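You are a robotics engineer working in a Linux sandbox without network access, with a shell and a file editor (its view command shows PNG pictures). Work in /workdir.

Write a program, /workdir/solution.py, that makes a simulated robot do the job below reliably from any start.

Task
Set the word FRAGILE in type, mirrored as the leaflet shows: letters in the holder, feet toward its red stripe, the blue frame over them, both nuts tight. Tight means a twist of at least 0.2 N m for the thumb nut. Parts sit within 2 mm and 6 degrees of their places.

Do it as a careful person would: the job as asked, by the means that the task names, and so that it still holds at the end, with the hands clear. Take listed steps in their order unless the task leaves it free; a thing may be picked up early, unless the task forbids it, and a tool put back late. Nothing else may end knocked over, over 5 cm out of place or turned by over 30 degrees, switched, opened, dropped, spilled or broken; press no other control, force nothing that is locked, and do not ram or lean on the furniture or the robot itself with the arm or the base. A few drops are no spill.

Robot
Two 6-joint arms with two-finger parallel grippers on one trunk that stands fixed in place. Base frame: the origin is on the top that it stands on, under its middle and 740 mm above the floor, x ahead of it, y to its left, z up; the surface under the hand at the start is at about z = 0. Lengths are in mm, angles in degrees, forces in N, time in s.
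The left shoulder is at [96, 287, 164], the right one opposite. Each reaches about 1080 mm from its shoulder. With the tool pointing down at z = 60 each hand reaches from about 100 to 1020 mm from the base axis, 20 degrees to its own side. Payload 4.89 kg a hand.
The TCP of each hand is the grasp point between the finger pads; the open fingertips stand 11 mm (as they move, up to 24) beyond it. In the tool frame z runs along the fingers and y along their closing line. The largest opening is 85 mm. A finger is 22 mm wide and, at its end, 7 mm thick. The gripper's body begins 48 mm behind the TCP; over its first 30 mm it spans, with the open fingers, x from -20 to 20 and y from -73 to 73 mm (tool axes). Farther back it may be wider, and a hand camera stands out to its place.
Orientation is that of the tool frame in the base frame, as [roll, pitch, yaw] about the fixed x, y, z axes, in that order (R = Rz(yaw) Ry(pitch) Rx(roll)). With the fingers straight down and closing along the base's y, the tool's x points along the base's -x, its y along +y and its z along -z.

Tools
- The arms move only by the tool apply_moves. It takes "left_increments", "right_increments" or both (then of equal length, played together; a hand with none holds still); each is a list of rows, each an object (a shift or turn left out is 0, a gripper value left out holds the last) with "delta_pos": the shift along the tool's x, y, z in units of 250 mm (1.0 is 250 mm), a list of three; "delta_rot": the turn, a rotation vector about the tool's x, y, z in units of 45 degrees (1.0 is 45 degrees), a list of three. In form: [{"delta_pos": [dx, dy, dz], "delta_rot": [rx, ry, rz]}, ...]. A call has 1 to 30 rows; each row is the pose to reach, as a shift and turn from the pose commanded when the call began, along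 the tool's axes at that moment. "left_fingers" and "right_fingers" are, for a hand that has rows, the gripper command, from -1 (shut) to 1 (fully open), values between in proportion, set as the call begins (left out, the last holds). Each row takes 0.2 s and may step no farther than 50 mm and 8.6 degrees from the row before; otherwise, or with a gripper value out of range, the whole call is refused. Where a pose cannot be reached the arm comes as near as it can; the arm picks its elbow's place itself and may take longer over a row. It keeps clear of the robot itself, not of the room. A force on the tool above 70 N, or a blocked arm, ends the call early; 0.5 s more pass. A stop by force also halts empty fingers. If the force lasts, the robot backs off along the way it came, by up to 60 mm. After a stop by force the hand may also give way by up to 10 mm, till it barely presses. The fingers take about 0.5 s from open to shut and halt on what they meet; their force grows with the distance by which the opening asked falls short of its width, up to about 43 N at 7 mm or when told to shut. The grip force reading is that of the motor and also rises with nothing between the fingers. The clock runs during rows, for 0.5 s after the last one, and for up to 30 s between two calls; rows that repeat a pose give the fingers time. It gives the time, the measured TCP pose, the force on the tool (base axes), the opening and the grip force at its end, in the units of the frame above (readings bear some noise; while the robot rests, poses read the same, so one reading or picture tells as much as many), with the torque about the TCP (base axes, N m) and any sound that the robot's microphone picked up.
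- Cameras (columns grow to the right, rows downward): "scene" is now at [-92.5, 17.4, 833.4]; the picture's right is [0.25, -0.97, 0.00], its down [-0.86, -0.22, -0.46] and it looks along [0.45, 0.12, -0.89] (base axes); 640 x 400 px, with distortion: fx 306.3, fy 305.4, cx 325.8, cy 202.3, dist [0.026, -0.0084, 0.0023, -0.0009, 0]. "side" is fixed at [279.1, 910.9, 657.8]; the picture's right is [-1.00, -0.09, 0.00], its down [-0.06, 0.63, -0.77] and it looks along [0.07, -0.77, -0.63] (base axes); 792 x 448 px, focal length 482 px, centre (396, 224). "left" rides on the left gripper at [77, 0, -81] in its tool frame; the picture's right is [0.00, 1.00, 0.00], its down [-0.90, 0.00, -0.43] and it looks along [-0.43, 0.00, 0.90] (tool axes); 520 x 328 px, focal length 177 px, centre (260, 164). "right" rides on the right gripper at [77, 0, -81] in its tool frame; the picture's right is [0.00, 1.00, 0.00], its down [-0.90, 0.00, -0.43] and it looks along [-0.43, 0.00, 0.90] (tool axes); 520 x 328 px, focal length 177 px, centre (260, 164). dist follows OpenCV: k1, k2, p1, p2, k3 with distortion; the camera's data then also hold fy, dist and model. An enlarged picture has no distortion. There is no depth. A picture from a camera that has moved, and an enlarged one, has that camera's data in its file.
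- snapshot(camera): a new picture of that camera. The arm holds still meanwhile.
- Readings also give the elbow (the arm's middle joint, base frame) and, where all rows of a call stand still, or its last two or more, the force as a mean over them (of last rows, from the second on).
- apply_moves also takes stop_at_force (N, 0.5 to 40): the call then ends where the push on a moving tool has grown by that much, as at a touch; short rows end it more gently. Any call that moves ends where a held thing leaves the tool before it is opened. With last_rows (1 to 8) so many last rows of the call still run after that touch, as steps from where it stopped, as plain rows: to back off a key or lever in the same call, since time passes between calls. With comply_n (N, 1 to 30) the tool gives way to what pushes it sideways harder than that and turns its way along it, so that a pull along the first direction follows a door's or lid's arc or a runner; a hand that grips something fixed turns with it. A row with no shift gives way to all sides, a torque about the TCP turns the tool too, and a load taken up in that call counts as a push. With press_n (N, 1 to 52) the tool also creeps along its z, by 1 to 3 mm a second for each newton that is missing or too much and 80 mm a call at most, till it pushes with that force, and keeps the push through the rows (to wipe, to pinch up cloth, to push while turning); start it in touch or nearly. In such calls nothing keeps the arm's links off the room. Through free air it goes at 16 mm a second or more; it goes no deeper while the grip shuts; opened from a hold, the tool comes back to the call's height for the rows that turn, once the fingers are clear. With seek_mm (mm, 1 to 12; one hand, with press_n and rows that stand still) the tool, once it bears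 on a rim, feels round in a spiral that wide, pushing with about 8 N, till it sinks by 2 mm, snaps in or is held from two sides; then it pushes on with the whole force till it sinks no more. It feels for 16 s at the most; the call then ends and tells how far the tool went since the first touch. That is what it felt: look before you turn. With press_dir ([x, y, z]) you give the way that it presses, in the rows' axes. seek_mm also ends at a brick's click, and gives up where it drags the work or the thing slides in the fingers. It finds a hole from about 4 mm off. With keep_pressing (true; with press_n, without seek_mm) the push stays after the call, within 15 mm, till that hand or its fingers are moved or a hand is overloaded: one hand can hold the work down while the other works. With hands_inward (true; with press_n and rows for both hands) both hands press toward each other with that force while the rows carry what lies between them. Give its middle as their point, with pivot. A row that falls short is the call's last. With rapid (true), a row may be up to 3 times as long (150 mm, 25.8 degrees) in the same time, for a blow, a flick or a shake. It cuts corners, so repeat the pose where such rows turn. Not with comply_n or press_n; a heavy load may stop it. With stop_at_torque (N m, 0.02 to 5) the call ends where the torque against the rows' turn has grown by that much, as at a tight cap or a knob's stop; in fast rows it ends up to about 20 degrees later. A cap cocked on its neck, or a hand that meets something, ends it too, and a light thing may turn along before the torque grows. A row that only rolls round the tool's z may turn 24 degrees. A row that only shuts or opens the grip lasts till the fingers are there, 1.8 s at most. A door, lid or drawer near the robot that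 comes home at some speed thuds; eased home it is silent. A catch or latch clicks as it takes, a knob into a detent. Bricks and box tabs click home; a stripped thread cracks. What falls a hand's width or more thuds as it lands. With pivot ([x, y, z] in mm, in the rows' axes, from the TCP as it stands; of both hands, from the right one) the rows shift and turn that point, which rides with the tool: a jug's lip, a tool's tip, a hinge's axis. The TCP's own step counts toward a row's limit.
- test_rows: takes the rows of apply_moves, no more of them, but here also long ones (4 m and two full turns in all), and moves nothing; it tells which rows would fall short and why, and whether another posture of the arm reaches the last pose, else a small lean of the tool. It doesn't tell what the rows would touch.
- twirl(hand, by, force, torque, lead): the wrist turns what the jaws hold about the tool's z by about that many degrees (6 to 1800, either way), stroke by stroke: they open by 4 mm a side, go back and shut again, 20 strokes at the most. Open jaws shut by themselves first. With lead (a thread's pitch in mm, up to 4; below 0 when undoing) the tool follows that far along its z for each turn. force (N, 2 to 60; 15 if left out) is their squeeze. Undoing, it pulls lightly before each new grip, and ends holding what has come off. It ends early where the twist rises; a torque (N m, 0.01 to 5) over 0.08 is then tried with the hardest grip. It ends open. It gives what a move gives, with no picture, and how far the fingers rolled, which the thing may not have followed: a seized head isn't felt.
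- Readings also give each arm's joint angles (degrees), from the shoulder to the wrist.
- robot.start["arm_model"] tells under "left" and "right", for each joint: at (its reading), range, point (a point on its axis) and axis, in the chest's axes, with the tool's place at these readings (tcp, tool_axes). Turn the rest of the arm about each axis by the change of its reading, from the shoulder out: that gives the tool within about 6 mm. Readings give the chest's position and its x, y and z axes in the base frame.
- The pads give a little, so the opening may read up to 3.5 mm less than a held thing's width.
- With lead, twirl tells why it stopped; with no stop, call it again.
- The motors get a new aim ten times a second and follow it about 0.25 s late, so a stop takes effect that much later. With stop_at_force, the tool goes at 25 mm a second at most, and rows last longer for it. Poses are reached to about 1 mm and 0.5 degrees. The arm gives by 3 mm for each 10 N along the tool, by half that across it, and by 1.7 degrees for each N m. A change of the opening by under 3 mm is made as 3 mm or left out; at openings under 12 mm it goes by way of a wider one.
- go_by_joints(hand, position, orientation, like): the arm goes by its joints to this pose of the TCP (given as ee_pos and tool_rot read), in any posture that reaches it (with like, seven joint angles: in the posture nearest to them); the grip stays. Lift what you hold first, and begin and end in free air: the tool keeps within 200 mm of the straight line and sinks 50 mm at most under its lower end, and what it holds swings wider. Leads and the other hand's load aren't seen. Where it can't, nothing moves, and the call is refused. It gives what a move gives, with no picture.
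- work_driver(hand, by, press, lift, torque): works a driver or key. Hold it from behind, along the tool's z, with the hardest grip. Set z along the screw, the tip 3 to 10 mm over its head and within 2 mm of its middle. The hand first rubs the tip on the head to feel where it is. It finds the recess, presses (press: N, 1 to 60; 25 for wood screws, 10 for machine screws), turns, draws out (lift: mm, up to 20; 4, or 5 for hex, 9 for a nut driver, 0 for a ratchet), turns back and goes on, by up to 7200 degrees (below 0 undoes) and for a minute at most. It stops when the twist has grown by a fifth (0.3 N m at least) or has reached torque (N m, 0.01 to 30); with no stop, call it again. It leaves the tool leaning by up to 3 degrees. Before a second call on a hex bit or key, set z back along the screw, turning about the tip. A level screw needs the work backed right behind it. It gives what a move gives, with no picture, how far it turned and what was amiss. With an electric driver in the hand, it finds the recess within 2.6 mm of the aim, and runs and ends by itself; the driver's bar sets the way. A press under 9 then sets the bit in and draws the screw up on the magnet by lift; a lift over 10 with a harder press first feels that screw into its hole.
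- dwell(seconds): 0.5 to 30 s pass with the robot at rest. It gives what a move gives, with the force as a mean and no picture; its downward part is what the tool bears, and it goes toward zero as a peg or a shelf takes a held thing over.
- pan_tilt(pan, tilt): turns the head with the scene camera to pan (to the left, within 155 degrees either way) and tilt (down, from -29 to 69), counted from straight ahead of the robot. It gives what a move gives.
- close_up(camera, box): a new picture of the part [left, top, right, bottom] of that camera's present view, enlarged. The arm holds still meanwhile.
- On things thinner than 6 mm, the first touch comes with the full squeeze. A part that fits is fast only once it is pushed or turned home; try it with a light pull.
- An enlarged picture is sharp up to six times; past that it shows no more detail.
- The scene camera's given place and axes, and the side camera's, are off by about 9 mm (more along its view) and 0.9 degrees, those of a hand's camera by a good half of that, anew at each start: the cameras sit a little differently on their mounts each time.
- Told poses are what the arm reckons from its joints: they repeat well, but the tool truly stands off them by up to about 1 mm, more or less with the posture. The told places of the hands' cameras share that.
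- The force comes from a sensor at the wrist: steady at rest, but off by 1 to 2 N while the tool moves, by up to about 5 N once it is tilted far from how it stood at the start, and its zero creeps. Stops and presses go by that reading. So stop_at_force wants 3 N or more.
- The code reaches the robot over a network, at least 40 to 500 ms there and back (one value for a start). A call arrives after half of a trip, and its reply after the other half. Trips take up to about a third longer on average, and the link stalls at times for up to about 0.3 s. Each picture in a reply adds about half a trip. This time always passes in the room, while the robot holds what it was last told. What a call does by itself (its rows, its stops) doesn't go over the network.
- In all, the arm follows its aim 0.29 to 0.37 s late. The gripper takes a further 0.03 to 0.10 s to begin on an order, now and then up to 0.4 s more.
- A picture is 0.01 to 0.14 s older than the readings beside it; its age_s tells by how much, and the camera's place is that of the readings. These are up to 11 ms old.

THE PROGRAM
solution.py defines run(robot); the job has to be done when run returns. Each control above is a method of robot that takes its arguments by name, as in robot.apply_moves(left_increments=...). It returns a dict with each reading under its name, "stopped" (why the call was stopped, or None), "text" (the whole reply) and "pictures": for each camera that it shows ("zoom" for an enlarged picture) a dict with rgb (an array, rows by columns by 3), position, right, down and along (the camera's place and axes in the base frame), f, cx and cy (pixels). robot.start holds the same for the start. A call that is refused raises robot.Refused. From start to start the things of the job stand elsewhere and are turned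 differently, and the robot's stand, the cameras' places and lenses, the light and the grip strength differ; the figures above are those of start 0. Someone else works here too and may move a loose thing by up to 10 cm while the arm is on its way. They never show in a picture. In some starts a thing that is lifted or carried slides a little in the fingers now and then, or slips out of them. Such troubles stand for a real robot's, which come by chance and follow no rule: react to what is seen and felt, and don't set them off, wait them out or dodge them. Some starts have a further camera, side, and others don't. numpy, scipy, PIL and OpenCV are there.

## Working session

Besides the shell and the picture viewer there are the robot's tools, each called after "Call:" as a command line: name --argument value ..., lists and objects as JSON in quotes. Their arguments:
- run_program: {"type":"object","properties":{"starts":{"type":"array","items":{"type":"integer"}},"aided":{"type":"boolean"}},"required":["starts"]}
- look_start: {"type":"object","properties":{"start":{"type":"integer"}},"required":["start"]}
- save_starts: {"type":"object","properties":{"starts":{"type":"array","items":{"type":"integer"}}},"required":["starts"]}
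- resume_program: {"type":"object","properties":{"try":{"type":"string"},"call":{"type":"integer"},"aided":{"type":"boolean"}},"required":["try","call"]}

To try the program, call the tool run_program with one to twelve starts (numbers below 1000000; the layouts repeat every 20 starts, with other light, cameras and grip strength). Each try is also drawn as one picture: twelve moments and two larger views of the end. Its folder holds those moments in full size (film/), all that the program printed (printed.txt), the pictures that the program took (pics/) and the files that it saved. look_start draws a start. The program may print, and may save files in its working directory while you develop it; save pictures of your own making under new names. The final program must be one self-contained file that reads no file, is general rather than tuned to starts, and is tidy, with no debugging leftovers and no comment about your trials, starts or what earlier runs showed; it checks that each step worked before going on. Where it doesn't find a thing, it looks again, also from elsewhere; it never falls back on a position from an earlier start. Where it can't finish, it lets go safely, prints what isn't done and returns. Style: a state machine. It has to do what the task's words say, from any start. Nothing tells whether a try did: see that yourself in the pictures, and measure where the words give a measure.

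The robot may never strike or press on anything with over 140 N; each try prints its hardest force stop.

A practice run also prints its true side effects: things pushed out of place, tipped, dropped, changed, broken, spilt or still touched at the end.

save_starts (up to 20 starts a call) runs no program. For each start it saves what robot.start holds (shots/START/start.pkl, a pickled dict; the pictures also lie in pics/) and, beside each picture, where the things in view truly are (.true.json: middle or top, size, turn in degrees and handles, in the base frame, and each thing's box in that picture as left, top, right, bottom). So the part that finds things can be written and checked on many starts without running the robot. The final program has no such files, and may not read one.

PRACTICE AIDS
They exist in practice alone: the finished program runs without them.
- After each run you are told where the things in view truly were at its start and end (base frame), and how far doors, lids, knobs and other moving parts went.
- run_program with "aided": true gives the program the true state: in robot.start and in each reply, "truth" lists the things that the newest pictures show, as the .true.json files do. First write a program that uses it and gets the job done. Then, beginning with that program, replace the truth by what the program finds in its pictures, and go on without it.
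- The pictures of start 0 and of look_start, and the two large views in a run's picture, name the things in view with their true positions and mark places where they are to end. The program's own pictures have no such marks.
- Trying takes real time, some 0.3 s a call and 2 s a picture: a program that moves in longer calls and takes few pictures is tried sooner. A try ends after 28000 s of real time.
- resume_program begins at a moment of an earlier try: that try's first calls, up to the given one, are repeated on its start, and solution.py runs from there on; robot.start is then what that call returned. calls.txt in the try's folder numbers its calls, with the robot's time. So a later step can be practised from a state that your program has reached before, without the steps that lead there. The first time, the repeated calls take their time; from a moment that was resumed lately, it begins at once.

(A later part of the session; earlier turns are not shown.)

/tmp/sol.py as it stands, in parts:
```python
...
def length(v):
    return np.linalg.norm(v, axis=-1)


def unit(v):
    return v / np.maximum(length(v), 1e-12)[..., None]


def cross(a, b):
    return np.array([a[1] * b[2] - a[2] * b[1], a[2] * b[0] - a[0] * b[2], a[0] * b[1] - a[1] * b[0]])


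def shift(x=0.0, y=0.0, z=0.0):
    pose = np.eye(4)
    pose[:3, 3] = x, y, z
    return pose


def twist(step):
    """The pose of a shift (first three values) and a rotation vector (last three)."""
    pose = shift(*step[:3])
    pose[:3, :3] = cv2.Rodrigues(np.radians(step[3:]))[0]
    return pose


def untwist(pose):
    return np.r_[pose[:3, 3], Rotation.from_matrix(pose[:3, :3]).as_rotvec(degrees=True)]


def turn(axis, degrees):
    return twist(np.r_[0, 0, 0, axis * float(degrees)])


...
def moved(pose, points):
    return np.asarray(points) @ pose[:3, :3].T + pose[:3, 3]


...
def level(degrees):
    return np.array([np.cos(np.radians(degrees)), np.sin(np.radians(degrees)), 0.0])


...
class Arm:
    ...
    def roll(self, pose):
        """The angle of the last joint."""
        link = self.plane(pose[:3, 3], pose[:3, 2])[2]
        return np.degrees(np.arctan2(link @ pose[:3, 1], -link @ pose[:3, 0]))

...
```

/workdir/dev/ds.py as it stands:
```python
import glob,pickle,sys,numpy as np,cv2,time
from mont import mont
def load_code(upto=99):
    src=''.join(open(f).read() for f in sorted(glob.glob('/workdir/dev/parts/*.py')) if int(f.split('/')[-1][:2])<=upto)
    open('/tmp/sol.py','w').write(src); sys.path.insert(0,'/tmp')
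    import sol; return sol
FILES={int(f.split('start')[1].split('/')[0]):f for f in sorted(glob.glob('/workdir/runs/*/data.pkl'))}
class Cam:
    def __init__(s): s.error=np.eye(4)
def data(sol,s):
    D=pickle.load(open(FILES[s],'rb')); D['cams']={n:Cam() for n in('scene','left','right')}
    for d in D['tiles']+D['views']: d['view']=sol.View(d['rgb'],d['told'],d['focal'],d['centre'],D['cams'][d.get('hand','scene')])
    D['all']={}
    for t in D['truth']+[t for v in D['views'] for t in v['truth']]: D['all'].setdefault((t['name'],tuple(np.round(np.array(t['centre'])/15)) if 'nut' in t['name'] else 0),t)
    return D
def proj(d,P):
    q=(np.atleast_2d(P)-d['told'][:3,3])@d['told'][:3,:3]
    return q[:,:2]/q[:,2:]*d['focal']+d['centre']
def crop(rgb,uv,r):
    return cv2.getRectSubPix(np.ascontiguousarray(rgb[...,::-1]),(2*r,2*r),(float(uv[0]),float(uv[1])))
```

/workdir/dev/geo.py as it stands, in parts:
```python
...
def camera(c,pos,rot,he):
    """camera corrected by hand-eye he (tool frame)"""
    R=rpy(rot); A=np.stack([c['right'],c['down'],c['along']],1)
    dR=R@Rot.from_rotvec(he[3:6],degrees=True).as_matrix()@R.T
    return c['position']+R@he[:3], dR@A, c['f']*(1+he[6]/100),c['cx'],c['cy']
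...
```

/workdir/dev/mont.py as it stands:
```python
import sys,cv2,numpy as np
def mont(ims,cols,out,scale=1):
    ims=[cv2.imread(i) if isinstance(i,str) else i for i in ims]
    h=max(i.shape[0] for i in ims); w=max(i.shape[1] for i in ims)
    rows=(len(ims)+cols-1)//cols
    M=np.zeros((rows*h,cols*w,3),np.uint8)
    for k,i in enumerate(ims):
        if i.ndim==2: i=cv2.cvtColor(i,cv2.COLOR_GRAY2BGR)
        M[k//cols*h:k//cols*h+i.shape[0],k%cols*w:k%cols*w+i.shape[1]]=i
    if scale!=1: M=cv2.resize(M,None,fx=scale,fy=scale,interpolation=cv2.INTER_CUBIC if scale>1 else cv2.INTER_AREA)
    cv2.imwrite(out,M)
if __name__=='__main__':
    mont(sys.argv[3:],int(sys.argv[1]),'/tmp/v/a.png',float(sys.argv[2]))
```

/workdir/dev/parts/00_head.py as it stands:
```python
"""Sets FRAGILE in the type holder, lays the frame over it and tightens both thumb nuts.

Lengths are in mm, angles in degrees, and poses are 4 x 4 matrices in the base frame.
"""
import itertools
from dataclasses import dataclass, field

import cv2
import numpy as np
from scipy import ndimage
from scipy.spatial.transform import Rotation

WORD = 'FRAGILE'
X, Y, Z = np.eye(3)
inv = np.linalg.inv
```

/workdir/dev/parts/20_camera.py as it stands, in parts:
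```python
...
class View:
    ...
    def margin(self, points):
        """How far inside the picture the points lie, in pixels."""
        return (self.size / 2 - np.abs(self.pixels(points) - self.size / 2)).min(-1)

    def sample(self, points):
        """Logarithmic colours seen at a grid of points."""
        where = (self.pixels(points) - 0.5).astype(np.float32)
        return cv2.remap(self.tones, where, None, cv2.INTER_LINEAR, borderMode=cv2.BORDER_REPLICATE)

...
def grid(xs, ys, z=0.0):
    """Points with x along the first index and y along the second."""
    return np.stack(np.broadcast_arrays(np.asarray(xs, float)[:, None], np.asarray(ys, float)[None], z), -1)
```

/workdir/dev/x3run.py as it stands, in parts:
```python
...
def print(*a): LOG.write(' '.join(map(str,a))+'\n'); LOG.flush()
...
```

View /tmp/v/a.png

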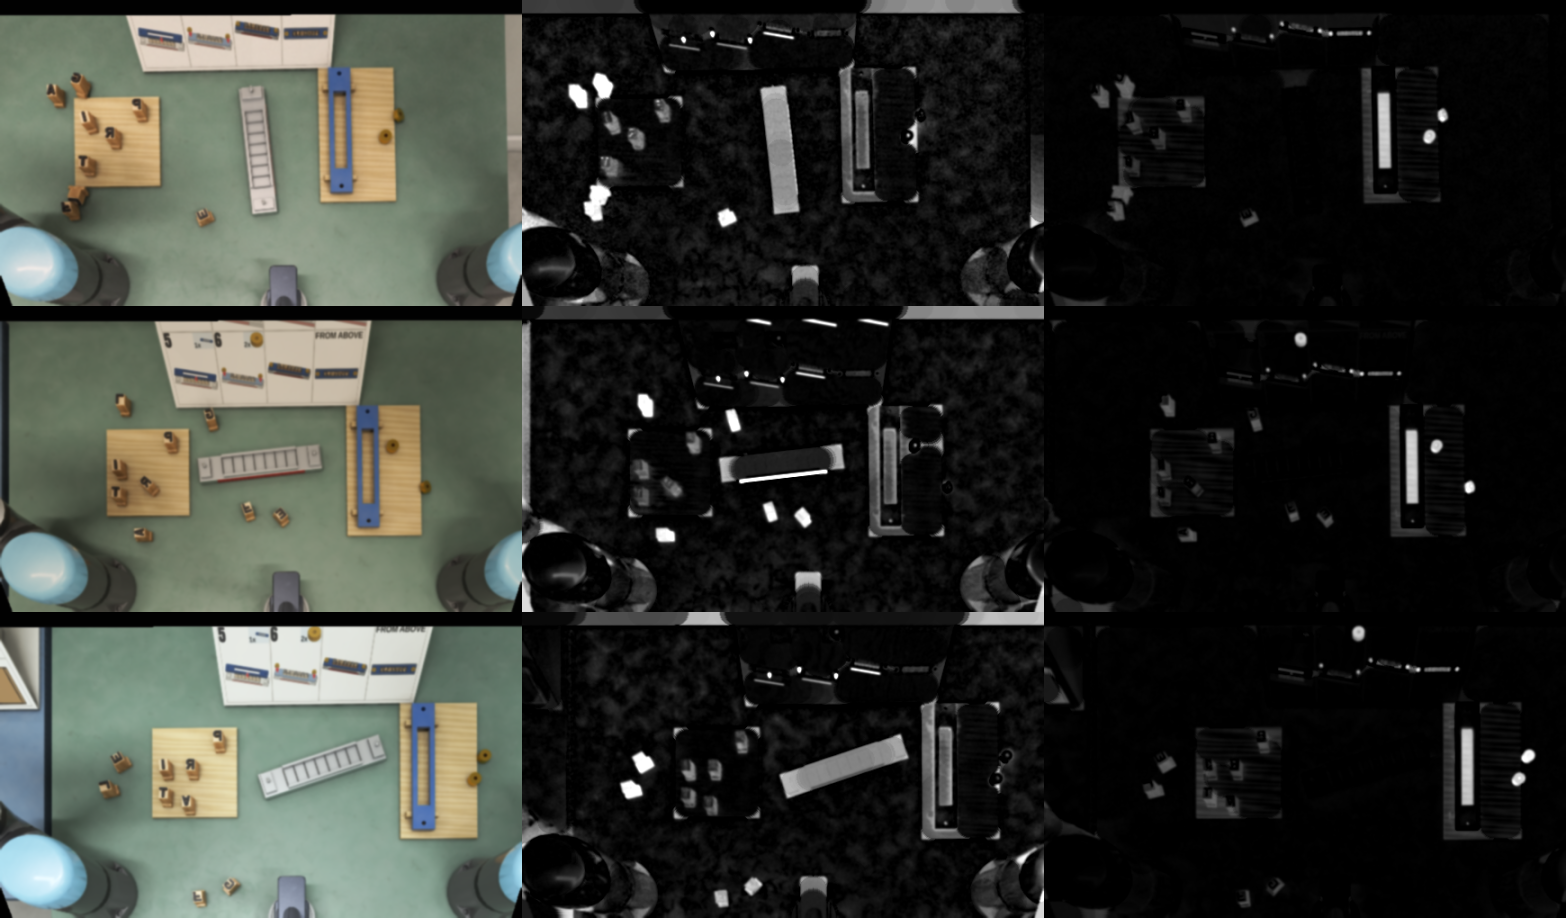

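```bash
cd /workdir/dev; sed -i 's/^from scipy import ndimage/from scipy import ndimage\nfrom scipy.spatial import ConvexHull/' parts/00_head.py
cat > parts/30_shapes.py <<'EOF'
# ---------------------------------------------------------------- shapes

BRONZE, BRASS, STEEL, STUD, DIVIDER, BLUE, BLACK = range(7)
CREASES = np.array([0.6, 0.4, 0.5, 0.0, 0.2, 0.5, 0.0])    # how well an edge shows between two faces of one stuff

PITCH, FLOOR, PAD_TOP, STUD_PLACE, STUD_TOP = 24.0, 14.0, 23.0, 123.0, 40.0
PLATE_TOP, LETTER_HEIGHT, FRAME_HEIGHT, NUT_HEIGHT, BOARD_HEIGHT = 33.0, 36.0, 8.0, 13.0, 6.0


def oblong(x0, x1, y0, y1):
    return [(x0, y0), (x1, y0), (x1, y1), (x0, y1)]


def ring(radius, x=0.0, sides=12):
    return [radius * level(360 * k / sides)[:2] + (x, 0) for k in range(sides)]


def prism(outline, bottom, top, stuff):
    return np.array([(x, y, z) for z in (bottom, top) for x, y in outline], float), stuff


class Shape:
    """Convex solids, each given as (corners, stuff), with points along their edges."""

    def __init__(self, solids, spacing=2.0):
        self.solids = solids
        self.corners = np.vstack([corners for corners, _ in solids])
        self.middle = (self.corners.min(0) + self.corners.max(0)) / 2
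        self.stuffs = np.array([stuff for _, stuff in solids])
        faces, samples = [], []
        for corners, _ in solids:
            planes = np.unique(np.round(ConvexHull(corners).equations, 5), axis=0)
            faces.append(planes)
            on = (np.abs(corners @ planes[:, :3].T + planes[:, 3]) < 0.01).astype(int)
            for a, b in corners[np.argwhere(np.triu(on @ on.T, 1) >= 2)]:
                count = int(round(length(b - a) / spacing + 0.15))
                samples += [np.r_[a + (b - a) * (k + 0.5) / count, (b - a) / count] for k in range(count)]
        self.planes = np.array([np.resize(planes, (max(map(len, faces)), 4)) for planes in faces])
        self.points, self.steps = np.hsplit(np.array(samples), 2)

    def placed(self, pose):
        return [(moved(pose, corners), stuff) for corners, stuff in self.solids]

    def strike(self, eye, targets):
        """Where rays from the eye through the targets first meet it: share of the way, stuff and normal."""
        normals = self.planes[..., :3].astype(np.float32)
        rate = ((targets - eye).astype(np.float32) @ normals.reshape(-1, 3).T).reshape(-1, *normals.shape[:2])
        share = -(normals @ eye + self.planes[..., 3]).astype(np.float32) / np.where(rate == 0, 1e-9, rate)
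        entries = np.where(rate < 0, share, 0)
        entry = entries.max(2)
        entry[(entry > np.where(rate < 0, 9, share).min(2)) | (entry <= 0)] = 9
        rays, solid = np.arange(len(targets)), entry.argmin(1)
        share = entry[rays, solid]
        return share, np.where(share < 9, self.stuffs[solid], -1), normals[solid, entries[rays, solid].argmax(1)]

    def outline(self, pose, view, screens=()):
        """Edge points that show in the view, their steps along the edge, and their weights."""
        eye = moved(inv(pose), view.eye)
        inside = view.margin(moved(pose, self.points)) > 3
        points, steps = self.points[inside], self.steps[inside]
        aside = np.cross(steps, unit(points - eye))
        (near, stuff, normal), (near2, stuff2, normal2) = (
            self.strike(eye, points + side * unit(aside)) for side in (-0.12, 0.12))
        distance = length(points - eye)
        crease = ((normal * normal2).sum(1) < 0.8) | (np.abs(near - near2) * distance > 3)
        weights = np.where(stuff != stuff2, 1, crease * CREASES[stuff]) * length(aside)
        weights *= np.abs(np.minimum(near, near2) - 1) * distance < 1.2
        for shape, place in screens:
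            weights *= shape.strike(moved(inv(place), view.eye), moved(inv(place) @ pose, points))[0] > 1
        return points[weights > 0.1], steps[weights > 0.1], weights[weights > 0.1]


STEM, MIDDLE_STEM = oblong(4, 8, -10, 10), oblong(-2, 2, -10, 10)
TOP_BAR, MIDDLE_BAR, FOOT_BAR = oblong(-8, 8, 6, 10), oblong(-5, 8, -2, 2), oblong(-8, 8, -10, -6)
BOWL = [oblong(-4, 8, 6, 10), oblong(-4, 8, -2, 2), [(-4, 10), (-8, 7), (-8, 1), (-4, -2)]]
GLYPHS = {    # mirrored, as they stand on the type
    'F': [STEM, TOP_BAR, MIDDLE_BAR],
    'R': [STEM, *BOWL, [(-4.2, -2), (-0.3, -2), (-4, -10), (-8, -10)]],
    'A': [[(-8, -10), (-2, 10), (2, 10), (-4, -10)], [(8, -10), (2, 10), (-2, 10), (4, -10)], oblong(-4, 4, -6, -2)],
    'G': [oblong(-7, 4, 6, 10), [(4, 10), (8, 6.5), (8, -6.5), (4, -10)], oblong(-4, 4, -10, -6),
          [(-4, -10), (-8, -7), (-8, 1), (-4, 1)], oblong(-5, 0, -2.2, 1)],
    'I': [MIDDLE_STEM],
    'L': [STEM, FOOT_BAR],
    'E': [STEM, TOP_BAR, MIDDLE_BAR, FOOT_BAR],
    'P': [STEM, *BOWL],
    'T': [MIDDLE_STEM, TOP_BAR],
}
TYPE_BODY = [prism(oblong(-10.4, 10.4, -17.9, 17.9), 0, 8, BRONZE), prism(oblong(-10.4, 10.4, -13, 13), 8, 32.4, BRONZE)]
SHAPES = {name: Shape(TYPE_BODY + [prism(stroke, 32.4, LETTER_HEIGHT, BLACK) for stroke in strokes])
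          for name, strokes in GLYPHS.items()}
SHAPES['letter'] = Shape(TYPE_BODY)
SHAPES['nut'] = Shape([prism(ring(13), 4, NUT_HEIGHT, BRASS), prism(ring(7), 0, 4, BRASS),
                       prism(ring(3.2), -0.05, NUT_HEIGHT + 0.05, BLACK)])
SHAPES['frame'] = Shape([solid for s in (-1, 1) for solid in (
    prism(oblong(-136, 136, s * 14, s * 24), 0, FRAME_HEIGHT, BLUE),
    prism(oblong(s * 84, s * 136, -15, 15), 0, FRAME_HEIGHT, BLUE),
    prism(ring(4, s * STUD_PLACE), -0.05, FRAME_HEIGHT + 0.05, BLACK))], 3.0)


def holder_solids():
    """The holder: x runs along it and its red stripe is on the side toward -y."""
    solids = [prism(oblong(-138.8, 138.8, -26.9, 26.9), 0, FLOOR, STEEL)]
    for s in (-1, 1):
        solids.append(prism(oblong(s * 111.1, s * 134.5, -21.5, 21.5), FLOOR, PAD_TOP, STEEL))
        rail = ((18.25, FLOOR), (25.3, FLOOR), (25.3, 21.4), (19.4, 21.4), (18.25, 19))
        solids.append((np.array([(x, s * y, z) for x in (-83.9, 83.9) for y, z in rail]), STEEL))
        stud = ((3, PAD_TOP), (3, STUD_TOP - 1), (2.1, STUD_TOP))
        solids.append((np.array([(*spot, z) for radius, z in stud for spot in ring(radius, s * STUD_PLACE, 8)]), STUD))
    for k in range(len(WORD) + 1):
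        roof = ((-1.2, FLOOR), (1.2, FLOOR), (1.2, 19), (0, 20.9), (-1.2, 19))
        solids.append((np.array([((k - 3.5) * PITCH + x, y, z) for y in (-19, 19) for x, z in roof]), DIVIDER))
    return solids


SHAPES['holder'] = Shape(holder_solids(), 3.5)


EOF
cat > parts/32_match.py <<'EOF'
# ---------------------------------------------------------------- matching shapes to pictures

def edge_offsets(view, points, steps, reach):
    """For edge points in the base frame: the picture's normals, the nearest good edge along them and its strength."""
    pixels = view.pixels(points)
    along = unit(view.pixels(points + 0.05 * steps) - pixels)
    normals = along[:, ::-1] * (1, -1)
    scale = view.focal / moved(inv(view.pose), points)[:, 2]
    span = np.maximum(reach * scale, 1.5)
    offsets = np.arange(-np.ceil(span.max()) - 1, np.ceil(span.max()) + 1.1, 0.5)
    line = pixels[:, None] + normals[:, None] * offsets[:, None] - 0.5
    profile = sum(cv2.remap(view.tones, (line + side * along[:, None]).astype(np.float32), None, cv2.INTER_LINEAR,
                            borderMode=cv2.BORDER_REPLICATE) for side in (-1.5, 0, 1.5)) / 3
    slope = length(profile[:, 2:] - profile[:, :-2])
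    before, here, after = slope[:, :-2], slope[:, 1:-1], slope[:, 2:]
    peaks = offsets[2:-2] + 0.25 * np.clip((before - after) / np.minimum(before - 2 * here + after, -1e-6), -1, 1)
    strength = here ** 2 / (here ** 2 + 0.05 ** 2) * (here > before) * (here >= after)
    merit = strength * here ** 0.25 * np.exp(-0.5 * (peaks / (0.6 * span[:, None])) ** 2)
    rows, best = np.arange(len(points)), merit.argmax(1)
    offset = peaks[rows, best]
    return normals, pixels + normals * offset[:, None], offset / scale, strength[rows, best] * (np.abs(offset) < span)


@dataclass
class Fit:
    pose: np.ndarray
    share: float       # of the edges that should show, the share that does
    evidence: float    # the length of edges that show, less a charge for those that don't


def fit(shape, pose, views, spread, reaches=(2.5, 1.5, 1.0, 0.7), basis=np.eye(4), camera=None, screens=None):
    """Moves a shape onto the edges in the views.

    `spread` is how far it may be off along and about the axes of `basis`. A camera, if given, is corrected as well.
    """
    pivot = np.array(basis)
    pivot[:3, 3] = moved(pose, shape.middle)
    start, state = pose, np.zeros(12)
    mounted = untwist(camera.error) if camera else np.zeros(6)
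    stiffness = 1 / np.r_[spread, [5, 5, 5, 0.6, 0.6, 0.6] if camera else [1e-4] * 6] ** 2
    state[6:], outlines = mounted, []
    for count, reach in enumerate(reaches):
        if count % 2 == 0:
            outlines = [(view, *shape.outline(pose, view, screens(view) if screens else ())) for view in views]
            outlines = [outline for outline in outlines if len(outline[1]) > 3]
        if not outlines:
            return Fit(pose, 0.0, 0.0)
        slopes, misses, weights = [], [], []
        for view, points, steps, weight in outlines:
            points, eye = moved(pose, points), view.pose
            normals, _, offset, strength = edge_offsets(view, points, steps @ pose[:3, :3].T, reach)
            seen = moved(inv(eye), points)
            push = np.c_[normals, -(normals * seen[:, :2]).sum(1) / seen[:, 2]]
            local = push @ eye[:3, :3].T @ pivot[:3, :3]
            arm = (points - moved(pose, shape.middle)) @ pivot[:3, :3]
            slopes.append(np.c_[local, np.radians(np.cross(arm, local)), -push, -np.radians(np.cross(seen, push))])
            misses.append(offset)
            weights.append(weight * strength)
        slopes, misses, weights = np.vstack(slopes), np.concatenate(misses), np.concatenate(weights)
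        step = np.zeros(12)
        for tolerance in (0.8, 0.5, 0.3, 0.3):
            trust = 2 * weights / (1 + ((misses - slopes @ step) / (tolerance * reach)) ** 2)
            step = np.linalg.solve(slopes.T * trust @ slopes + np.diag(stiffness),
                                   slopes.T * trust @ misses - stiffness * state)
        state += step
        pose = pivot @ twist(state[:6]) @ inv(pivot) @ start
        if camera:
            camera.error = twist(state[6:])
    shown = (weights * np.exp(-0.5 * ((misses - slopes @ step) / 0.45) ** 2)).sum()
    expected = sum(outline[3].sum() for outline in outlines)
    return Fit(pose, shown / expected, (shown - 0.35 * expected) / len(outlines))


class Patch:
    """A view laid onto a level square, with maps of how clearly edges run there in each of twelve directions."""

    def __init__(self, view, centre, half, scale):
        self.view, self.centre, self.half, self.scale = view, centre, half, scale
        span = np.arange(-half, half, 1 / scale)
        self.tones = view.sample(grid(span, span) + centre)
        dx, dy = np.gradient(cv2.GaussianBlur(self.tones, (0, 0), 0.8), axis=(0, 1))
        total = (dx * dx + dy * dy).sum(2)
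        facing = ((dx * dx - dy * dy) + 2j * dx * dy).sum(2) / (total + 1e-9)
        clear = total / (total + 0.06 ** 2)
        maps = [clear * np.maximum(-(facing * np.exp(-2j * np.pi * k / 12)).real, 0) ** 3 for k in range(12)]
        self.maps = [edges - 0.6 * cv2.blur(edges, (15, 15)) - 0.08 for edges in maps]

    def cells(self, points):
        return ((self.view.onto(points, self.centre[2]) - self.centre)[:, :2] + self.half) * self.scale

    def slide(self, guesses, reach):
        """Slides each guess (shape, pose, screens) over the patch; gives its best score and pose."""
        side = int(reach * self.scale)
        maps = np.pad(np.array(self.maps, np.float32), ((0, 0), (side, side), (side, side)))
        windows = np.lib.stride_tricks.sliding_window_view(maps, (2 * side + 1,) * 2, (1, 2))
        results = []
        for shape, pose, screens in guesses:
            points, steps, weights = shape.outline(pose, self.view, screens)
            cells = self.cells(moved(pose, points))
            along = self.cells(moved(pose, points + steps)) - cells
            ways = np.round(np.arctan2(along[:, 1], along[:, 0]) * 12 / np.pi).astype(int) % 12
            i, j = np.clip(np.round(cells).astype(int), 0, len(self.tones) - 1).T
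            scores = np.tensordot(weights.astype(np.float32), windows[ways, i, j], 1)
            best = np.array(np.unravel_index(scores.argmax(), scores.shape))
            results.append((scores.max(), shift(*(best - side) / self.scale) @ pose))
        return results


EOF
cat > parts/34_overview.py <<'EOF'
# ---------------------------------------------------------------- the table from above

class Overview:
    """Views laid side by side onto the table top, sorted by colour."""
    STEP = 2.0
    POINTS = grid(np.arange(-40, 720, STEP), np.arange(-560, 680, STEP))

    def __init__(self, views):
        self.views = views
        margins = np.array([view.margin(self.POINTS[::4, ::4]) for view in views]).repeat(4, 1).repeat(4, 2)
        self.source, seen = margins.argmax(0), margins.max(0) > 8
        tones = np.zeros(self.POINTS.shape, np.float32)
        for k, view in enumerate(views):
            own = self.source == k
            for box in ndimage.find_objects(own.astype(int)):
                tones[box][own[box]] = view.sample(self.POINTS[box])[own[box]]
        red, green, blue = np.moveaxis(cv2.GaussianBlur(tones, (0, 0), 0.8), 2, 0)
        table = seen & (red - green < np.percentile((red - green)[seen], 45))
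        warmth, yellow = (tint - np.median(tint[table]) for tint in (red - green, green - blue))
        self.blue = seen & (yellow < -0.5)
        self.warm = seen & (warmth > 0.18) & (warmth + yellow > 0.5)
        self.pale = seen & (warmth > 0.1) & ~self.warm & ~self.blue
        self.table = seen & (np.abs(warmth) <= 0.1) & ~self.blue
        self.wood = self.opened(self.warm | self.blue, 70)
        shade = cv2.morphologyEx(np.where(seen, blue, 0), cv2.MORPH_BLACKHAT, self.disc(64))
        self.spots = np.minimum(shade, 1.2) * cv2.dilate(np.uint8(self.warm), self.disc(10))

    def disc(self, width):
        return cv2.getStructuringElement(cv2.MORPH_ELLIPSE, (int(width / self.STEP) | 1,) * 2)

    def opened(self, mask, width):
        return cv2.morphologyEx(np.uint8(mask), cv2.MORPH_OPEN, np.ones((int(width / self.STEP) | 1,) * 2)) > 0

    def cell(self, points):
        cells = np.round((np.asarray(points)[..., :2] - self.POINTS[0, 0, :2]) / self.STEP).astype(int)
        return tuple(np.moveaxis(np.clip(cells, 0, np.array(self.source.shape) - 1), -1, 0))

    def view_of(self, point):
        return self.views[self.source[self.cell(point)]]

    def covered(self, corners, grow):
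        """The part of the table that a convex thing hides."""
        feet = self.view_of(corners.mean(0)).onto(corners, 0)
        hull = cv2.convexHull(np.int32((feet[:, :2] - self.POINTS[0, 0, :2])[:, ::-1] / self.STEP))
        return cv2.dilate(cv2.fillConvexPoly(np.zeros(self.source.shape, np.uint8), hull, 1), self.disc(2 * grow)) > 0

    def best_place(self, mask, boxes, yaws, height):
        """Where weighted boxes (weight, x0, x1, y0, y1) gather the most of a mask: the score and the pose."""
        step, side = 4.0, 380
        middle = self.POINTS.mean((0, 1))
        coarse = cv2.blur(np.float32(mask), (3, 3))
        best = -np.inf, None
        for yaw in yaws:
            corner = shift(*middle) @ turn(Z, yaw) @ shift(-step * side / 2, -step * side / 2)
            onto = np.c_[corner[:2, :2] * step, corner[:2, 3] - self.POINTS[0, 0, :2]][::-1, [1, 0, 2]] / self.STEP
            turned = cv2.warpAffine(coarse, onto, (side, side), flags=cv2.INTER_LINEAR | cv2.WARP_INVERSE_MAP)
            score = sum(weight * np.roll(cv2.blur(turned, (round((y1 - y0) / step) | 1, round((x1 - x0) / step) | 1)),
                                         (-round((x0 + x1) / 2 / step), -round((y0 + y1) / 2 / step)), (0, 1))
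                        for weight, x0, x1, y0, y1 in boxes)
            if score.max() > best[0]:
                best = score.max(), corner @ shift(*step * np.array(np.unravel_index(score.argmax(), score.shape)))
        score, pose = best
        pose[:2, 3] = self.view_of(pose[:3, 3]).onto(pose[:3, 3], height)[:2]
        return score, pose

    def bar(self, mask, half_length, half_width, height):
        """The place of a long thing that lies free."""
        boxes = [(1, -half_length, half_length, -half_width, half_width)]
        for s in (-1, 1):
            boxes.append((-0.35, -half_length, half_length, *sorted((s * (half_width + 6), s * (half_width + 26)))))
            boxes.append((-0.1, *sorted((s * (half_length + 2), s * (half_length + 18))), -half_width, half_width))
        return self.best_place(mask, boxes, range(0, 180, 3), height)

    def leaflet(self):
        """The middle of the leaflet's foot, with x pointing behind it."""
        boxes = [(1, 0, 40, -205, 205), (-0.8, -36, -4, -205, 205), (-0.15, 0, 40, 225, 255), (-0.15, 0, 40, -255, -225)]
        return self.best_place(self.pale, boxes, range(-40, 41, 2), 0)


EOF
cat > t1.py <<'EOF'
from ds import *
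sol=load_code(); ims=[]; from sol import *
for s in FILES:
    D=data(sol,s); t0=time.time(); O=Overview([d['view'] for d in D['tiles']]); t1=time.time()
    sl,L=O.leaflet(); hid=O.covered(moved(L,[(x,y,z) for x,z in((0,0),(173,266)) for y in(-210,210)]),6)
    sf,F=O.bar(O.blue&~hid,136,24,22); sh,H=O.bar(O.pale&~hid,140,30,14)
    tr={k[0]:t for k,t in D['all'].items()}
    def err(T,t,dx=0): return np.round(np.r_[T[:2,3]-t['centre'][:2]+[dx,0],(np.degrees(np.arctan2(T[1,0],T[0,0]))-t['yaw']+45)%90-45])
    print(s,round(t1-t0,2),round(time.time()-t1,2),np.round([sl,sf,sh],2),err(L,tr['type leaflet'],96),err(F,tr['clamp frame']),err(H,tr['type holder']))
    im=np.zeros(O.pale.shape+(3,),np.uint8); im[O.table]=(0,90,0); im[O.pale]=(170,170,170); im[O.warm]=(0,90,160); im[O.blue]=(255,0,0); im[O.wood]//=2; im[hid]//=2
    im[...,2]=np.maximum(im[...,2],np.uint8(np.clip(O.spots*400,0,255)))
    ims.append(im[::-1,::-1].copy())
mont(ims[:12],3,'/tmp/v/a.png',0.8)
EOF
rm -f /tmp/v/a.png; python t1.py
```

```text
101 0.15 0.25 [0.95 0.43 0.92] [ 16. -17.   0.] [  8. -18.   0.] [  6. -18.   0.]
108 0.1 0.27 [0.92 0.33 0.93] [ 6. 17.  0.] [7. 9. 0.] [ 4. 12.  0.]
110 0.08 0.25 [0.94 0.43 0.95] [-2. 22.  2.] [-1. 12.  0.] [-4. 12.  1.]
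115 0.11 0.27 [0.91 0.45 0.89] [-16.   1.   0.] [-15.   8.   0.] [-13.   3.   0.]
100 0.1 0.28 [0.92 0.45 0.9 ] [-2.  1.  0.] [-0. -2.  0.] [-3. -8. -1.]
102 0.15 0.28 [0.94 0.48 0.9 ] [ -6. -17.   0.] [ -4. -18.   0.] [ -8. -19.   2.]
103 0.07 0.26 [0.94 0.45 0.92] [ 6.  9. -1.] [-2.  4.  1.] [-0.  6.  1.]
104 0.08 0.22 [0.95 0.46 0.92] [ 7. 29.  0.] [ 9. 21.  3.] [ 5. 20.  2.]
105 0.08 0.27 [0.9  0.46 0.9 ] [-13.   3.   2.] [-8.  9.  0.] [-12.   4.   0.]
106 0.09 0.25 [0.95 0.45 0.93] [-4. 11. -2.] [-10.   4.  -1.] [-9.  5.  0.]
107 0.08 0.25 [0.94 0.44 0.93] [ 6. -9.  0.] [  4. -16.   0.] [ 2. -9.  0.]
109 0.09 0.26 [0.94 0.44 0.94] [ 15. -12.   0.] [  9. -16.  -1.] [  9. -11.  -1.]
111 0.09 0.27 [0.95 0.42 0.93] [14.  0. -1.] [ 8. -3.  0.] [ 6. -0.  0.]
116 0.09 0.27 [0.93 0.48 0.94] [10.  3.  0.] [4. 4. 0.] [ 4.  3. -1.]
```

View /tmp/v/a.png

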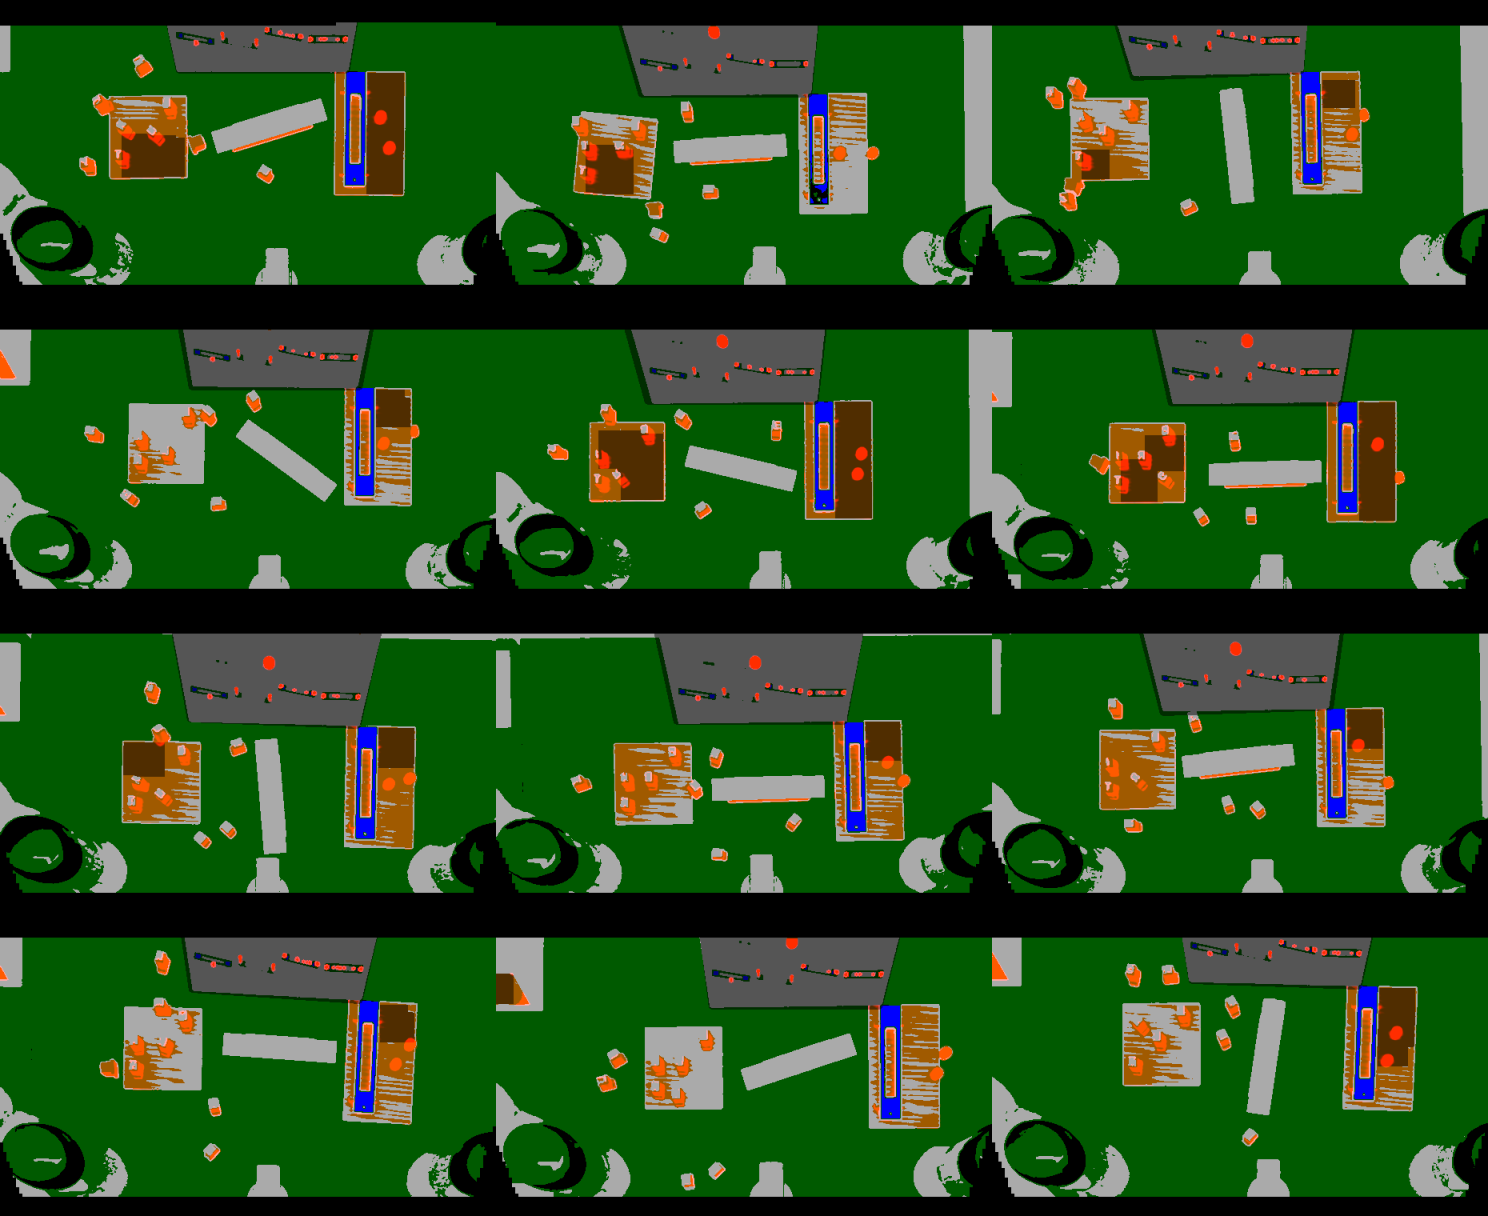

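```bash
cd /workdir/dev; cat > t2.py <<'EOF'
from ds import *
sol=load_code(); from sol import *
for s in FILES:
    D=data(sol,s); O=Overview([d['view'] for d in D['tiles']])
    tr={k[0]:t for k,t in D['all'].items()}
    sl,L=O.leaflet(); hid=O.covered(moved(L,[(x,y,z) for x,z in((0,0),(173,266)) for y in(-210,210)]),6)
    sf,F=O.bar(O.blue&~hid,136,24,22); sh,H=O.bar(O.pale&~hid,140,30,14)
    off=np.r_[H[:2,3]-tr['type holder']['centre'][:2],0]
    def col(P):
        c=np.array([O.view_of(p).sample(p[None,None])[0,0] for p in P.reshape(-1,3)]); return np.c_[c[:,0]-c[:,1],c[:,1]-c[:,2]]
    T=np.median(col(O.POINTS[O.table][::500]),0)
    f=lambda c:'%5.2f %5.2f..%5.2f %5.2f'%(*np.percentile(c-T,10,0),*np.percentile(c-T,90,0))
    b=tr['type board']['centre']
    print(s,np.round(T,2),'board',f(col(grid(range(-20,80,8),range(-80,0,8))+b+off)),'| holder',f(col(moved(H,grid(range(-130,130,9),range(-16,17,8),16)))),'| frame',f(col(moved(F,grid([-110,-100,-90,90,100,110],range(-16,17,8),26)))))
EOF
python t2.py
```

```text
101 [-0.19  0.12] board  0.30  0.20.. 0.49  0.38 | holder  0.16 -0.11.. 0.17 -0.09 | frame -0.22 -0.60..-0.11 -0.53
108 [-0.19  0.07] board  0.29  0.16.. 0.50  0.38 | holder  0.16 -0.11.. 0.17 -0.09 | frame -0.20 -0.57..-0.13 -0.48
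110 [-0.11  0.16] board  0.27  0.14.. 0.43  0.28 | holder  0.16 -0.12.. 0.18 -0.10 | frame -0.21 -0.61..-0.12 -0.53
115 [-0.15  0.08] board  0.23  0.12.. 0.39  0.29 | holder  0.16 -0.10.. 0.17 -0.09 | frame -0.21 -0.59..-0.14 -0.52
100 [-0.17  0.13] board  0.30  0.22.. 0.44  0.33 | holder  0.16 -0.12.. 0.17 -0.11 | frame -0.21 -0.60..-0.10 -0.53
102 [-0.16  0.13] board  0.30  0.21.. 0.44  0.28 | holder  0.16 -0.12.. 0.17 -0.10 | frame -0.21 -0.60..-0.11 -0.54
103 [-0.17  0.11] board  0.30  0.18.. 0.35  0.26 | holder  0.16 -0.12.. 0.17 -0.10 | frame -0.20 -0.61..-0.12 -0.55
104 [-0.2   0.07] board  0.29  0.17.. 0.47  0.33 | holder  0.16 -0.11.. 0.18 -0.10 | frame -0.21 -0.61..-0.13 -0.53
105 [-0.11  0.2 ] board  0.28  0.19.. 0.36  0.28 | holder  0.16 -0.12.. 0.17 -0.11 | frame -0.20 -0.62..-0.12 -0.54
106 [-0.15  0.13] board  0.24  0.15.. 0.49  0.39 | holder  0.15 -0.12.. 0.16 -0.11 | frame -0.21 -0.62..-0.13 -0.54
107 [-0.18  0.11] board  0.24  0.12.. 0.35  0.25 | holder  0.16 -0.11.. 0.16 -0.09 | frame -0.20 -0.59..-0.14 -0.52
109 [-0.15  0.13] board  0.26  0.15.. 0.41  0.32 | holder  0.16 -0.12.. 0.17 -0.10 | frame -0.18 -0.60..-0.13 -0.55
111 [-0.19  0.13] board  0.27  0.14.. 0.37  0.25 | holder  0.17 -0.11.. 0.18 -0.09 | frame -0.20 -0.61..-0.11 -0.53
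116 [-0.14  0.12] board  0.23  0.12.. 0.40  0.28 | holder  0.15 -0.13.. 0.16 -0.11 | frame -0.21 -0.61..-0.12 -0.55
```

```bash
cd /workdir/dev; python - <<'EOF'
s=open('parts/34_overview.py').read()
s=s.replace("""        self.blue = seen & (yellow < -0.5)
        self.warm = seen & (warmth > 0.18) & (warmth + yellow > 0.5)
        self.pale = seen & (warmth > 0.1) & ~self.warm & ~self.blue
        self.table = seen & (np.abs(warmth) <= 0.1) & ~self.blue
        self.wood = self.opened(self.warm | self.blue, 70)
""","""        self.blue = seen & (yellow < -0.33) & (warmth < 0.05)
        self.warm = seen & (warmth > 0.1) & (warmth + yellow > 0.22)
        self.pale = seen & (warmth > 0.08) & ~self.warm
        self.table = seen & (np.abs(warmth) <= 0.08) & (np.abs(yellow) < 0.15)
""")
open('parts/34_overview.py','w').write(s)
s=open('parts/32_match.py').read()
s=s.replace("""        self.tones = view.sample(grid(span, span) + centre)
""","""        points = grid(span, span) + centre
        self.tones = view.sample(points)
""").replace("clear = total / (total + 0.06 ** 2)","clear = total / (total + 0.06 ** 2) * (view.margin(points) > 2)")
s+='''def locate(shape, pose, view, reach, turns=(0,), screens=(), spread=(4, 4, 3, 1, 1, 2)):
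    """Finds a long shape in one view within reach of a pose."""
    patch = Patch(view, moved(pose, shape.middle), 160 + reach, 1.2)
    for radius, ways in ((reach, turns), (4, (-1, -0.5, 0, 0.5, 1))):
        guesses = [(shape, pose @ turn(Z, way), screens) for way in ways]
        pose = max(patch.slide(guesses, radius), key=lambda result: result[0])[1]
    return fit(shape, pose, [view], spread, (2, 1.5, 1, 0.7), screens=lambda _: screens)


def calibrate(camera, shape, pose, views):
    """Finds the holder and how the camera truly sits, from views of it taken all round."""
    targets = []
    for view in views:
        found = locate(shape, pose, view, 40, np.arange(-4.5, 5, 1.5), spread=(8, 8, 8, 2, 2, 3))
        points = shape.outline(found.pose, view)[0][::12]
        if found.share > 0.25:
            targets.append((view, points, view.pixels(moved(found.pose, points))))

    def guess(values):
        camera.error = twist(values[3:])
        return pose @ twist(np.r_[values[:2], 0, 0, 0, values[2]])

    def misses(values):
        place = guess(values)
        return np.concatenate([values[3:] / [5, 5, 5, 0.6, 0.6, 0.6]] + [
            (view.pixels(moved(place, points)) - pixels).ravel() / 3 for view, points, pixels in targets])

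    pose = guess(least_squares(misses, np.zeros(9), loss='soft_l1').x)
    return fit(shape, pose, views, LEVEL, (2, 1.5, 1, 1, 0.7, 0.7), camera=camera)


def stripe_redness(pose, views):
    """How red the holder's side toward -y is, or None if no view shows that side."""
    points = moved(pose, grid(range(-80, 81, 8), [0]) + [0, -27, 6])
    tones = []
    for view in views:
        showing = (view.margin(points) > 3) & (unit(view.eye - points) @ -pose[:3, 1] > 0.12)
        tones += list(view.sample(points)[showing])
    return np.median(np.array(tones) @ [1, -1, 0]) if len(tones) > 3 else None


'''
s=s.replace("def edge_offsets","LEVEL = (5, 5, 0.01, 0.01, 0.01, 3)    # the spread of something that lies flat on the table\n\n\ndef edge_offsets",1).replace("pictures\n\nLEVEL","pictures\n\nLEVEL")
open('parts/32_match.py','w').write(s)
EOF
sed -i 's/^from scipy import ndimage/from scipy import ndimage\nfrom scipy.optimize import least_squares/' parts/00_head.py
cat > t3.py <<'EOF'
from ds import *
sol=load_code(); from sol import *
CAL={}
for s in FILES:
    D=data(sol,s); O=Overview([d['view'] for d in D['tiles']])
    tr={k[0]:t for k,t in D['all'].items()}; t=tr['type holder']
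    sl,L=O.leaflet(); hid=O.covered(moved(L,[(x,y,z) for x,z in((0,0),(173,266)) for y in(-210,210)]),6)
    sh,H=O.bar(O.pale&~hid,140,30,14)
    def err(T): return np.round(np.r_[T[:2,3]-t['centre'][:2],(np.degrees(np.arctan2(T[1,0],T[0,0]))-t['yaw']+45)%90-45],1)
    for n in ('left','right'):
        V=[d['view'] for d in D['views'] if d['tag']=='holder' and d['hand']==n]; t0=time.time()
        f=calibrate(D['cams'][n],SHAPES['holder'],H,V)
        red=[stripe_redness(f.pose@turn(Z,k),V) for k in (0,180)]
        print(s,n[0],len(V),round(time.time()-t0,1),round(f.share,2),err(f.pose),untwist(D['cams'][n].error).round(1),[r and round(float(r),1) for r in red])
    P=f.pose@turn(Z,0 if red[0]>red[1] else 180)
    CAL[s]=dict(left=D['cams']['left'].error,right=D['cams']['right'].error,H=P,Hhead=H)
pickle.dump(CAL,open('data/cal.pkl','wb'))
EOF
python t3.py
```

```text
101 l 2 0.5 0.39 [-0.6  1.3 -0.7] [-2.4  0.1 -1.4  0.8  0.2  0.1] [None, -0.0]
101 r 4 1.0 0.53 [ 0.8  1.2 -1. ] [-3.5  5.3  7.3  0.5  0.2  0.7] [-0.1, 0.8]
108 l 2 0.4 0.68 [-1.2 -0.3  0.3] [-1.3  2.8  4.8  0.1  0.1  0.1] [None, 0.9]
108 r 4 0.9 0.72 [-1.3  1.2  0.2] [ 4.6  0.7 -2.8  0.1 -0.1 -0.4] [-0.1, 1.0]
110 l 2 0.4 0.64 [-1.7 -0.5 -0. ] [ 2.4 -3.1  2.2 -0.2  0.2 -0.1] [1.0, None]
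110 r 4 0.9 0.71 [-0.9 -0.6  0.3] [-6.1 -3.1 -5.5 -0.2  0.2 -0.2] [0.9, -0.2]
115 l 3 0.7 0.47 [-3.4 -0.3 -0.1] [-3.2  2.7  4.5  0.5  1.1  0.3] [0.1, -0.1]
115 r 4 0.9 0.75 [-0.2  1.1  0.1] [-1.6  0.4  2.3  0.1 -0.6  0.3] [0.8, -0.1]
100 l 4 0.9 0.38 [-0.3 -0.6 -1.2] [ 8.4 -1.7 -2.9  0.5 -1.2  1.5] [0.3, -0.1]
100 r 4 0.9 0.41 [-1.4 -0.7  0.7] [ -3.7 -10.7  -2.6  -1.    0.3  -0.5] [0.1, -0.0]
102 l 4 0.9 0.74 [-0.1 -0.5  0.5] [3.4 1.5 0.4 0.4 0.4 0.5] [-0.1, 1.0]
102 r 4 0.9 0.55 [-0.6 -0.2  0.4] [-2.  -0.3  1.6  0.3 -0.9  0. ] [-0.2, 0.8]
103 l 4 0.9 0.46 [0.8 0.4 0.7] [-2.3  8.8  4.3 -0.4  0.4 -0.5] [0.6, -0.2]
103 r 4 0.9 0.67 [0.8 0.3 0.4] [ 0.9  0.3 -0.5  0.   0.   0.1] [0.9, -0.1]
104 l 4 0.9 0.6 [ 0.6 -0.1 -0.3] [-4.6 -3.2  0.1  0.3  0.7  0.2] [-0.2, 1.0]
104 r 4 0.9 0.37 [ 0.1 -0.2 -0.6] [-3.9  1.7 -1.4  0.6  0.   0.6] [-0.2, 0.0]
105 l 4 0.9 0.61 [ 0.1 -0.7  0.2] [ 1.1  6.9  1.3  0.2  0.1 -0. ] [-0.1, 0.9]
105 r 4 0.9 0.76 [ 0.3 -0.8  0. ] [-6.5  1.5 -1.2 -0.4  0.1  0.3] [-0.1, 1.0]
106 l 4 1.0 0.55 [-0.9 -0.1 -0. ] [ 2.2  0.8  1.8  0.3  0.  -0. ] [0.8, -0.1]
106 r 4 1.0 0.74 [-0.2  0.7 -0. ] [-0.6 -0.6 -4.1 -0.3 -0.5 -0.1] [0.9, -0.1]
107 l 4 0.9 0.49 [0.6 0.2 0.8] [-0.5 -2.5  0.3 -0.9  0.4 -0.2] [0.7, -0.2]
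107 r 4 0.9 0.64 [-0.   0.1  0.2] [ 3.  -0.8 -2.1 -0.2  0.1  0.1] [0.8, -0.2]
109 l 4 0.9 0.53 [ 0.1  0.3 -0.2] [-0.9 -0.4 -0.9 -0.1  0.5  0.1] [0.8, -0.2]
109 r 4 0.9 0.56 [ 1.   0.4 -0.5] [ 4.7 -7.1 -3.5  0.2  0.5  0.3] [0.9, -0.2]
111 l 4 0.9 0.65 [-0.7 -0.2  0.2] [-5.8 -2.1  2.3 -0.2  0.2 -0.2] [-0.2, 1.0]
111 r 4 1.0 0.37 [-0.8  1.4 -0.1] [ 0.9  8.7 -6.7  2.  -0.7 -0.1] [-0.2, 0.0]
116 l 4 0.9 0.34 [-0.8 -1.9  1.6] [ 0.7 -3.  -1.6  0.1 -1.5 -0.7] [0.9, -0.1]
116 r 4 1.0 0.65 [ 1.4 -0.3  0.2] [ 6.4 -1.7 -6.1  0.9  0.8  0.1] [0.8, -0.1]
```

```bash
cd /workdir/dev; cat >> ds.py <<'EOF'
def draw(sol,d,items,k=1,gain=True):
    im=d['rgb'][...,::-1].astype(np.float32)
    if gain: im=255*np.clip(im/np.percentile(im,99),0,1)**0.75
    im=cv2.resize(np.ascontiguousarray(im.astype(np.uint8)),None,fx=k,fy=k,interpolation=cv2.INTER_CUBIC)
    for (shape,pose,*sc),col in zip(items,[(0,0,255),(0,255,255),(255,0,255)]*9):
        P,_,w=shape.outline(pose,d['view'],*sc)
        for u in d['view'].pixels(sol.moved(pose,P))*k-0.5: cv2.circle(im,(int(u[0]*16),int(u[1]*16)),10,col,-1,cv2.LINE_AA,4)
    return im
EOF
cat > t4.py <<'EOF'
from ds import *
sol=load_code(); from sol import *
CAL=pickle.load(open('data/cal.pkl','rb')); ims=[]
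for s,n in ((100,'left'),(104,'right'),(111,'right'),(116,'left')):
    D=data(sol,s)
    for d in [d for d in D['views'] if d['tag']=='holder' and d['hand']==n][:3]:
        f=locate(SHAPES['holder'],CAL[s]['Hhead'],d['view'],40,np.arange(-4.5,5,1.5),spread=(8,8,8,2,2,3))
        print(s,round(f.share,2),untwist(inv(CAL[s]['Hhead'])@f.pose).round(1))
        ims.append(draw(sol,d,[(SHAPES['holder'],f.pose)]))
mont(ims,3,'/tmp/v/a.png')
EOF
rm -f /tmp/v/a.png; python t4.py
```

```text
100 0.43 [11.3  1.4  0.4  0.3  0.4 -1.4]
100 0.52 [ 1.   1.3 -1.7 -0.1 -0.8 -1.7]
100 0.43 [ 6.8 -2.7 -0.6 -1.3  0.7 -2. ]
104 0.54 [-27.7   1.6  -3.2  -0.6  -0.1  -2.1]
104 0.42 [-16.4   5.6  -1.   -0.8   1.   -2.4]
104 0.53 [-11.2   9.   -5.   -0.7  -0.3  -2.2]
111 0.4 [ 0.9  5.5 -5.2 -1.1  2.3 -0.4]
111 0.38 [ 2.5  7.5 -2.7  0.3 -0.3 -0.2]
111 0.31 [ 5.5  7.  -3.8 -1.  -2.6 -0.4]
116 0.5 [ 0.5 -6.9  5.5  0.1 -1.4  1.7]
116 0.42 [-1.  -9.6 -0.3  4.7 -0.8  2.8]
116 0.4 [-3.8  1.2  2.  -0.4 -0.3  1.7]
```

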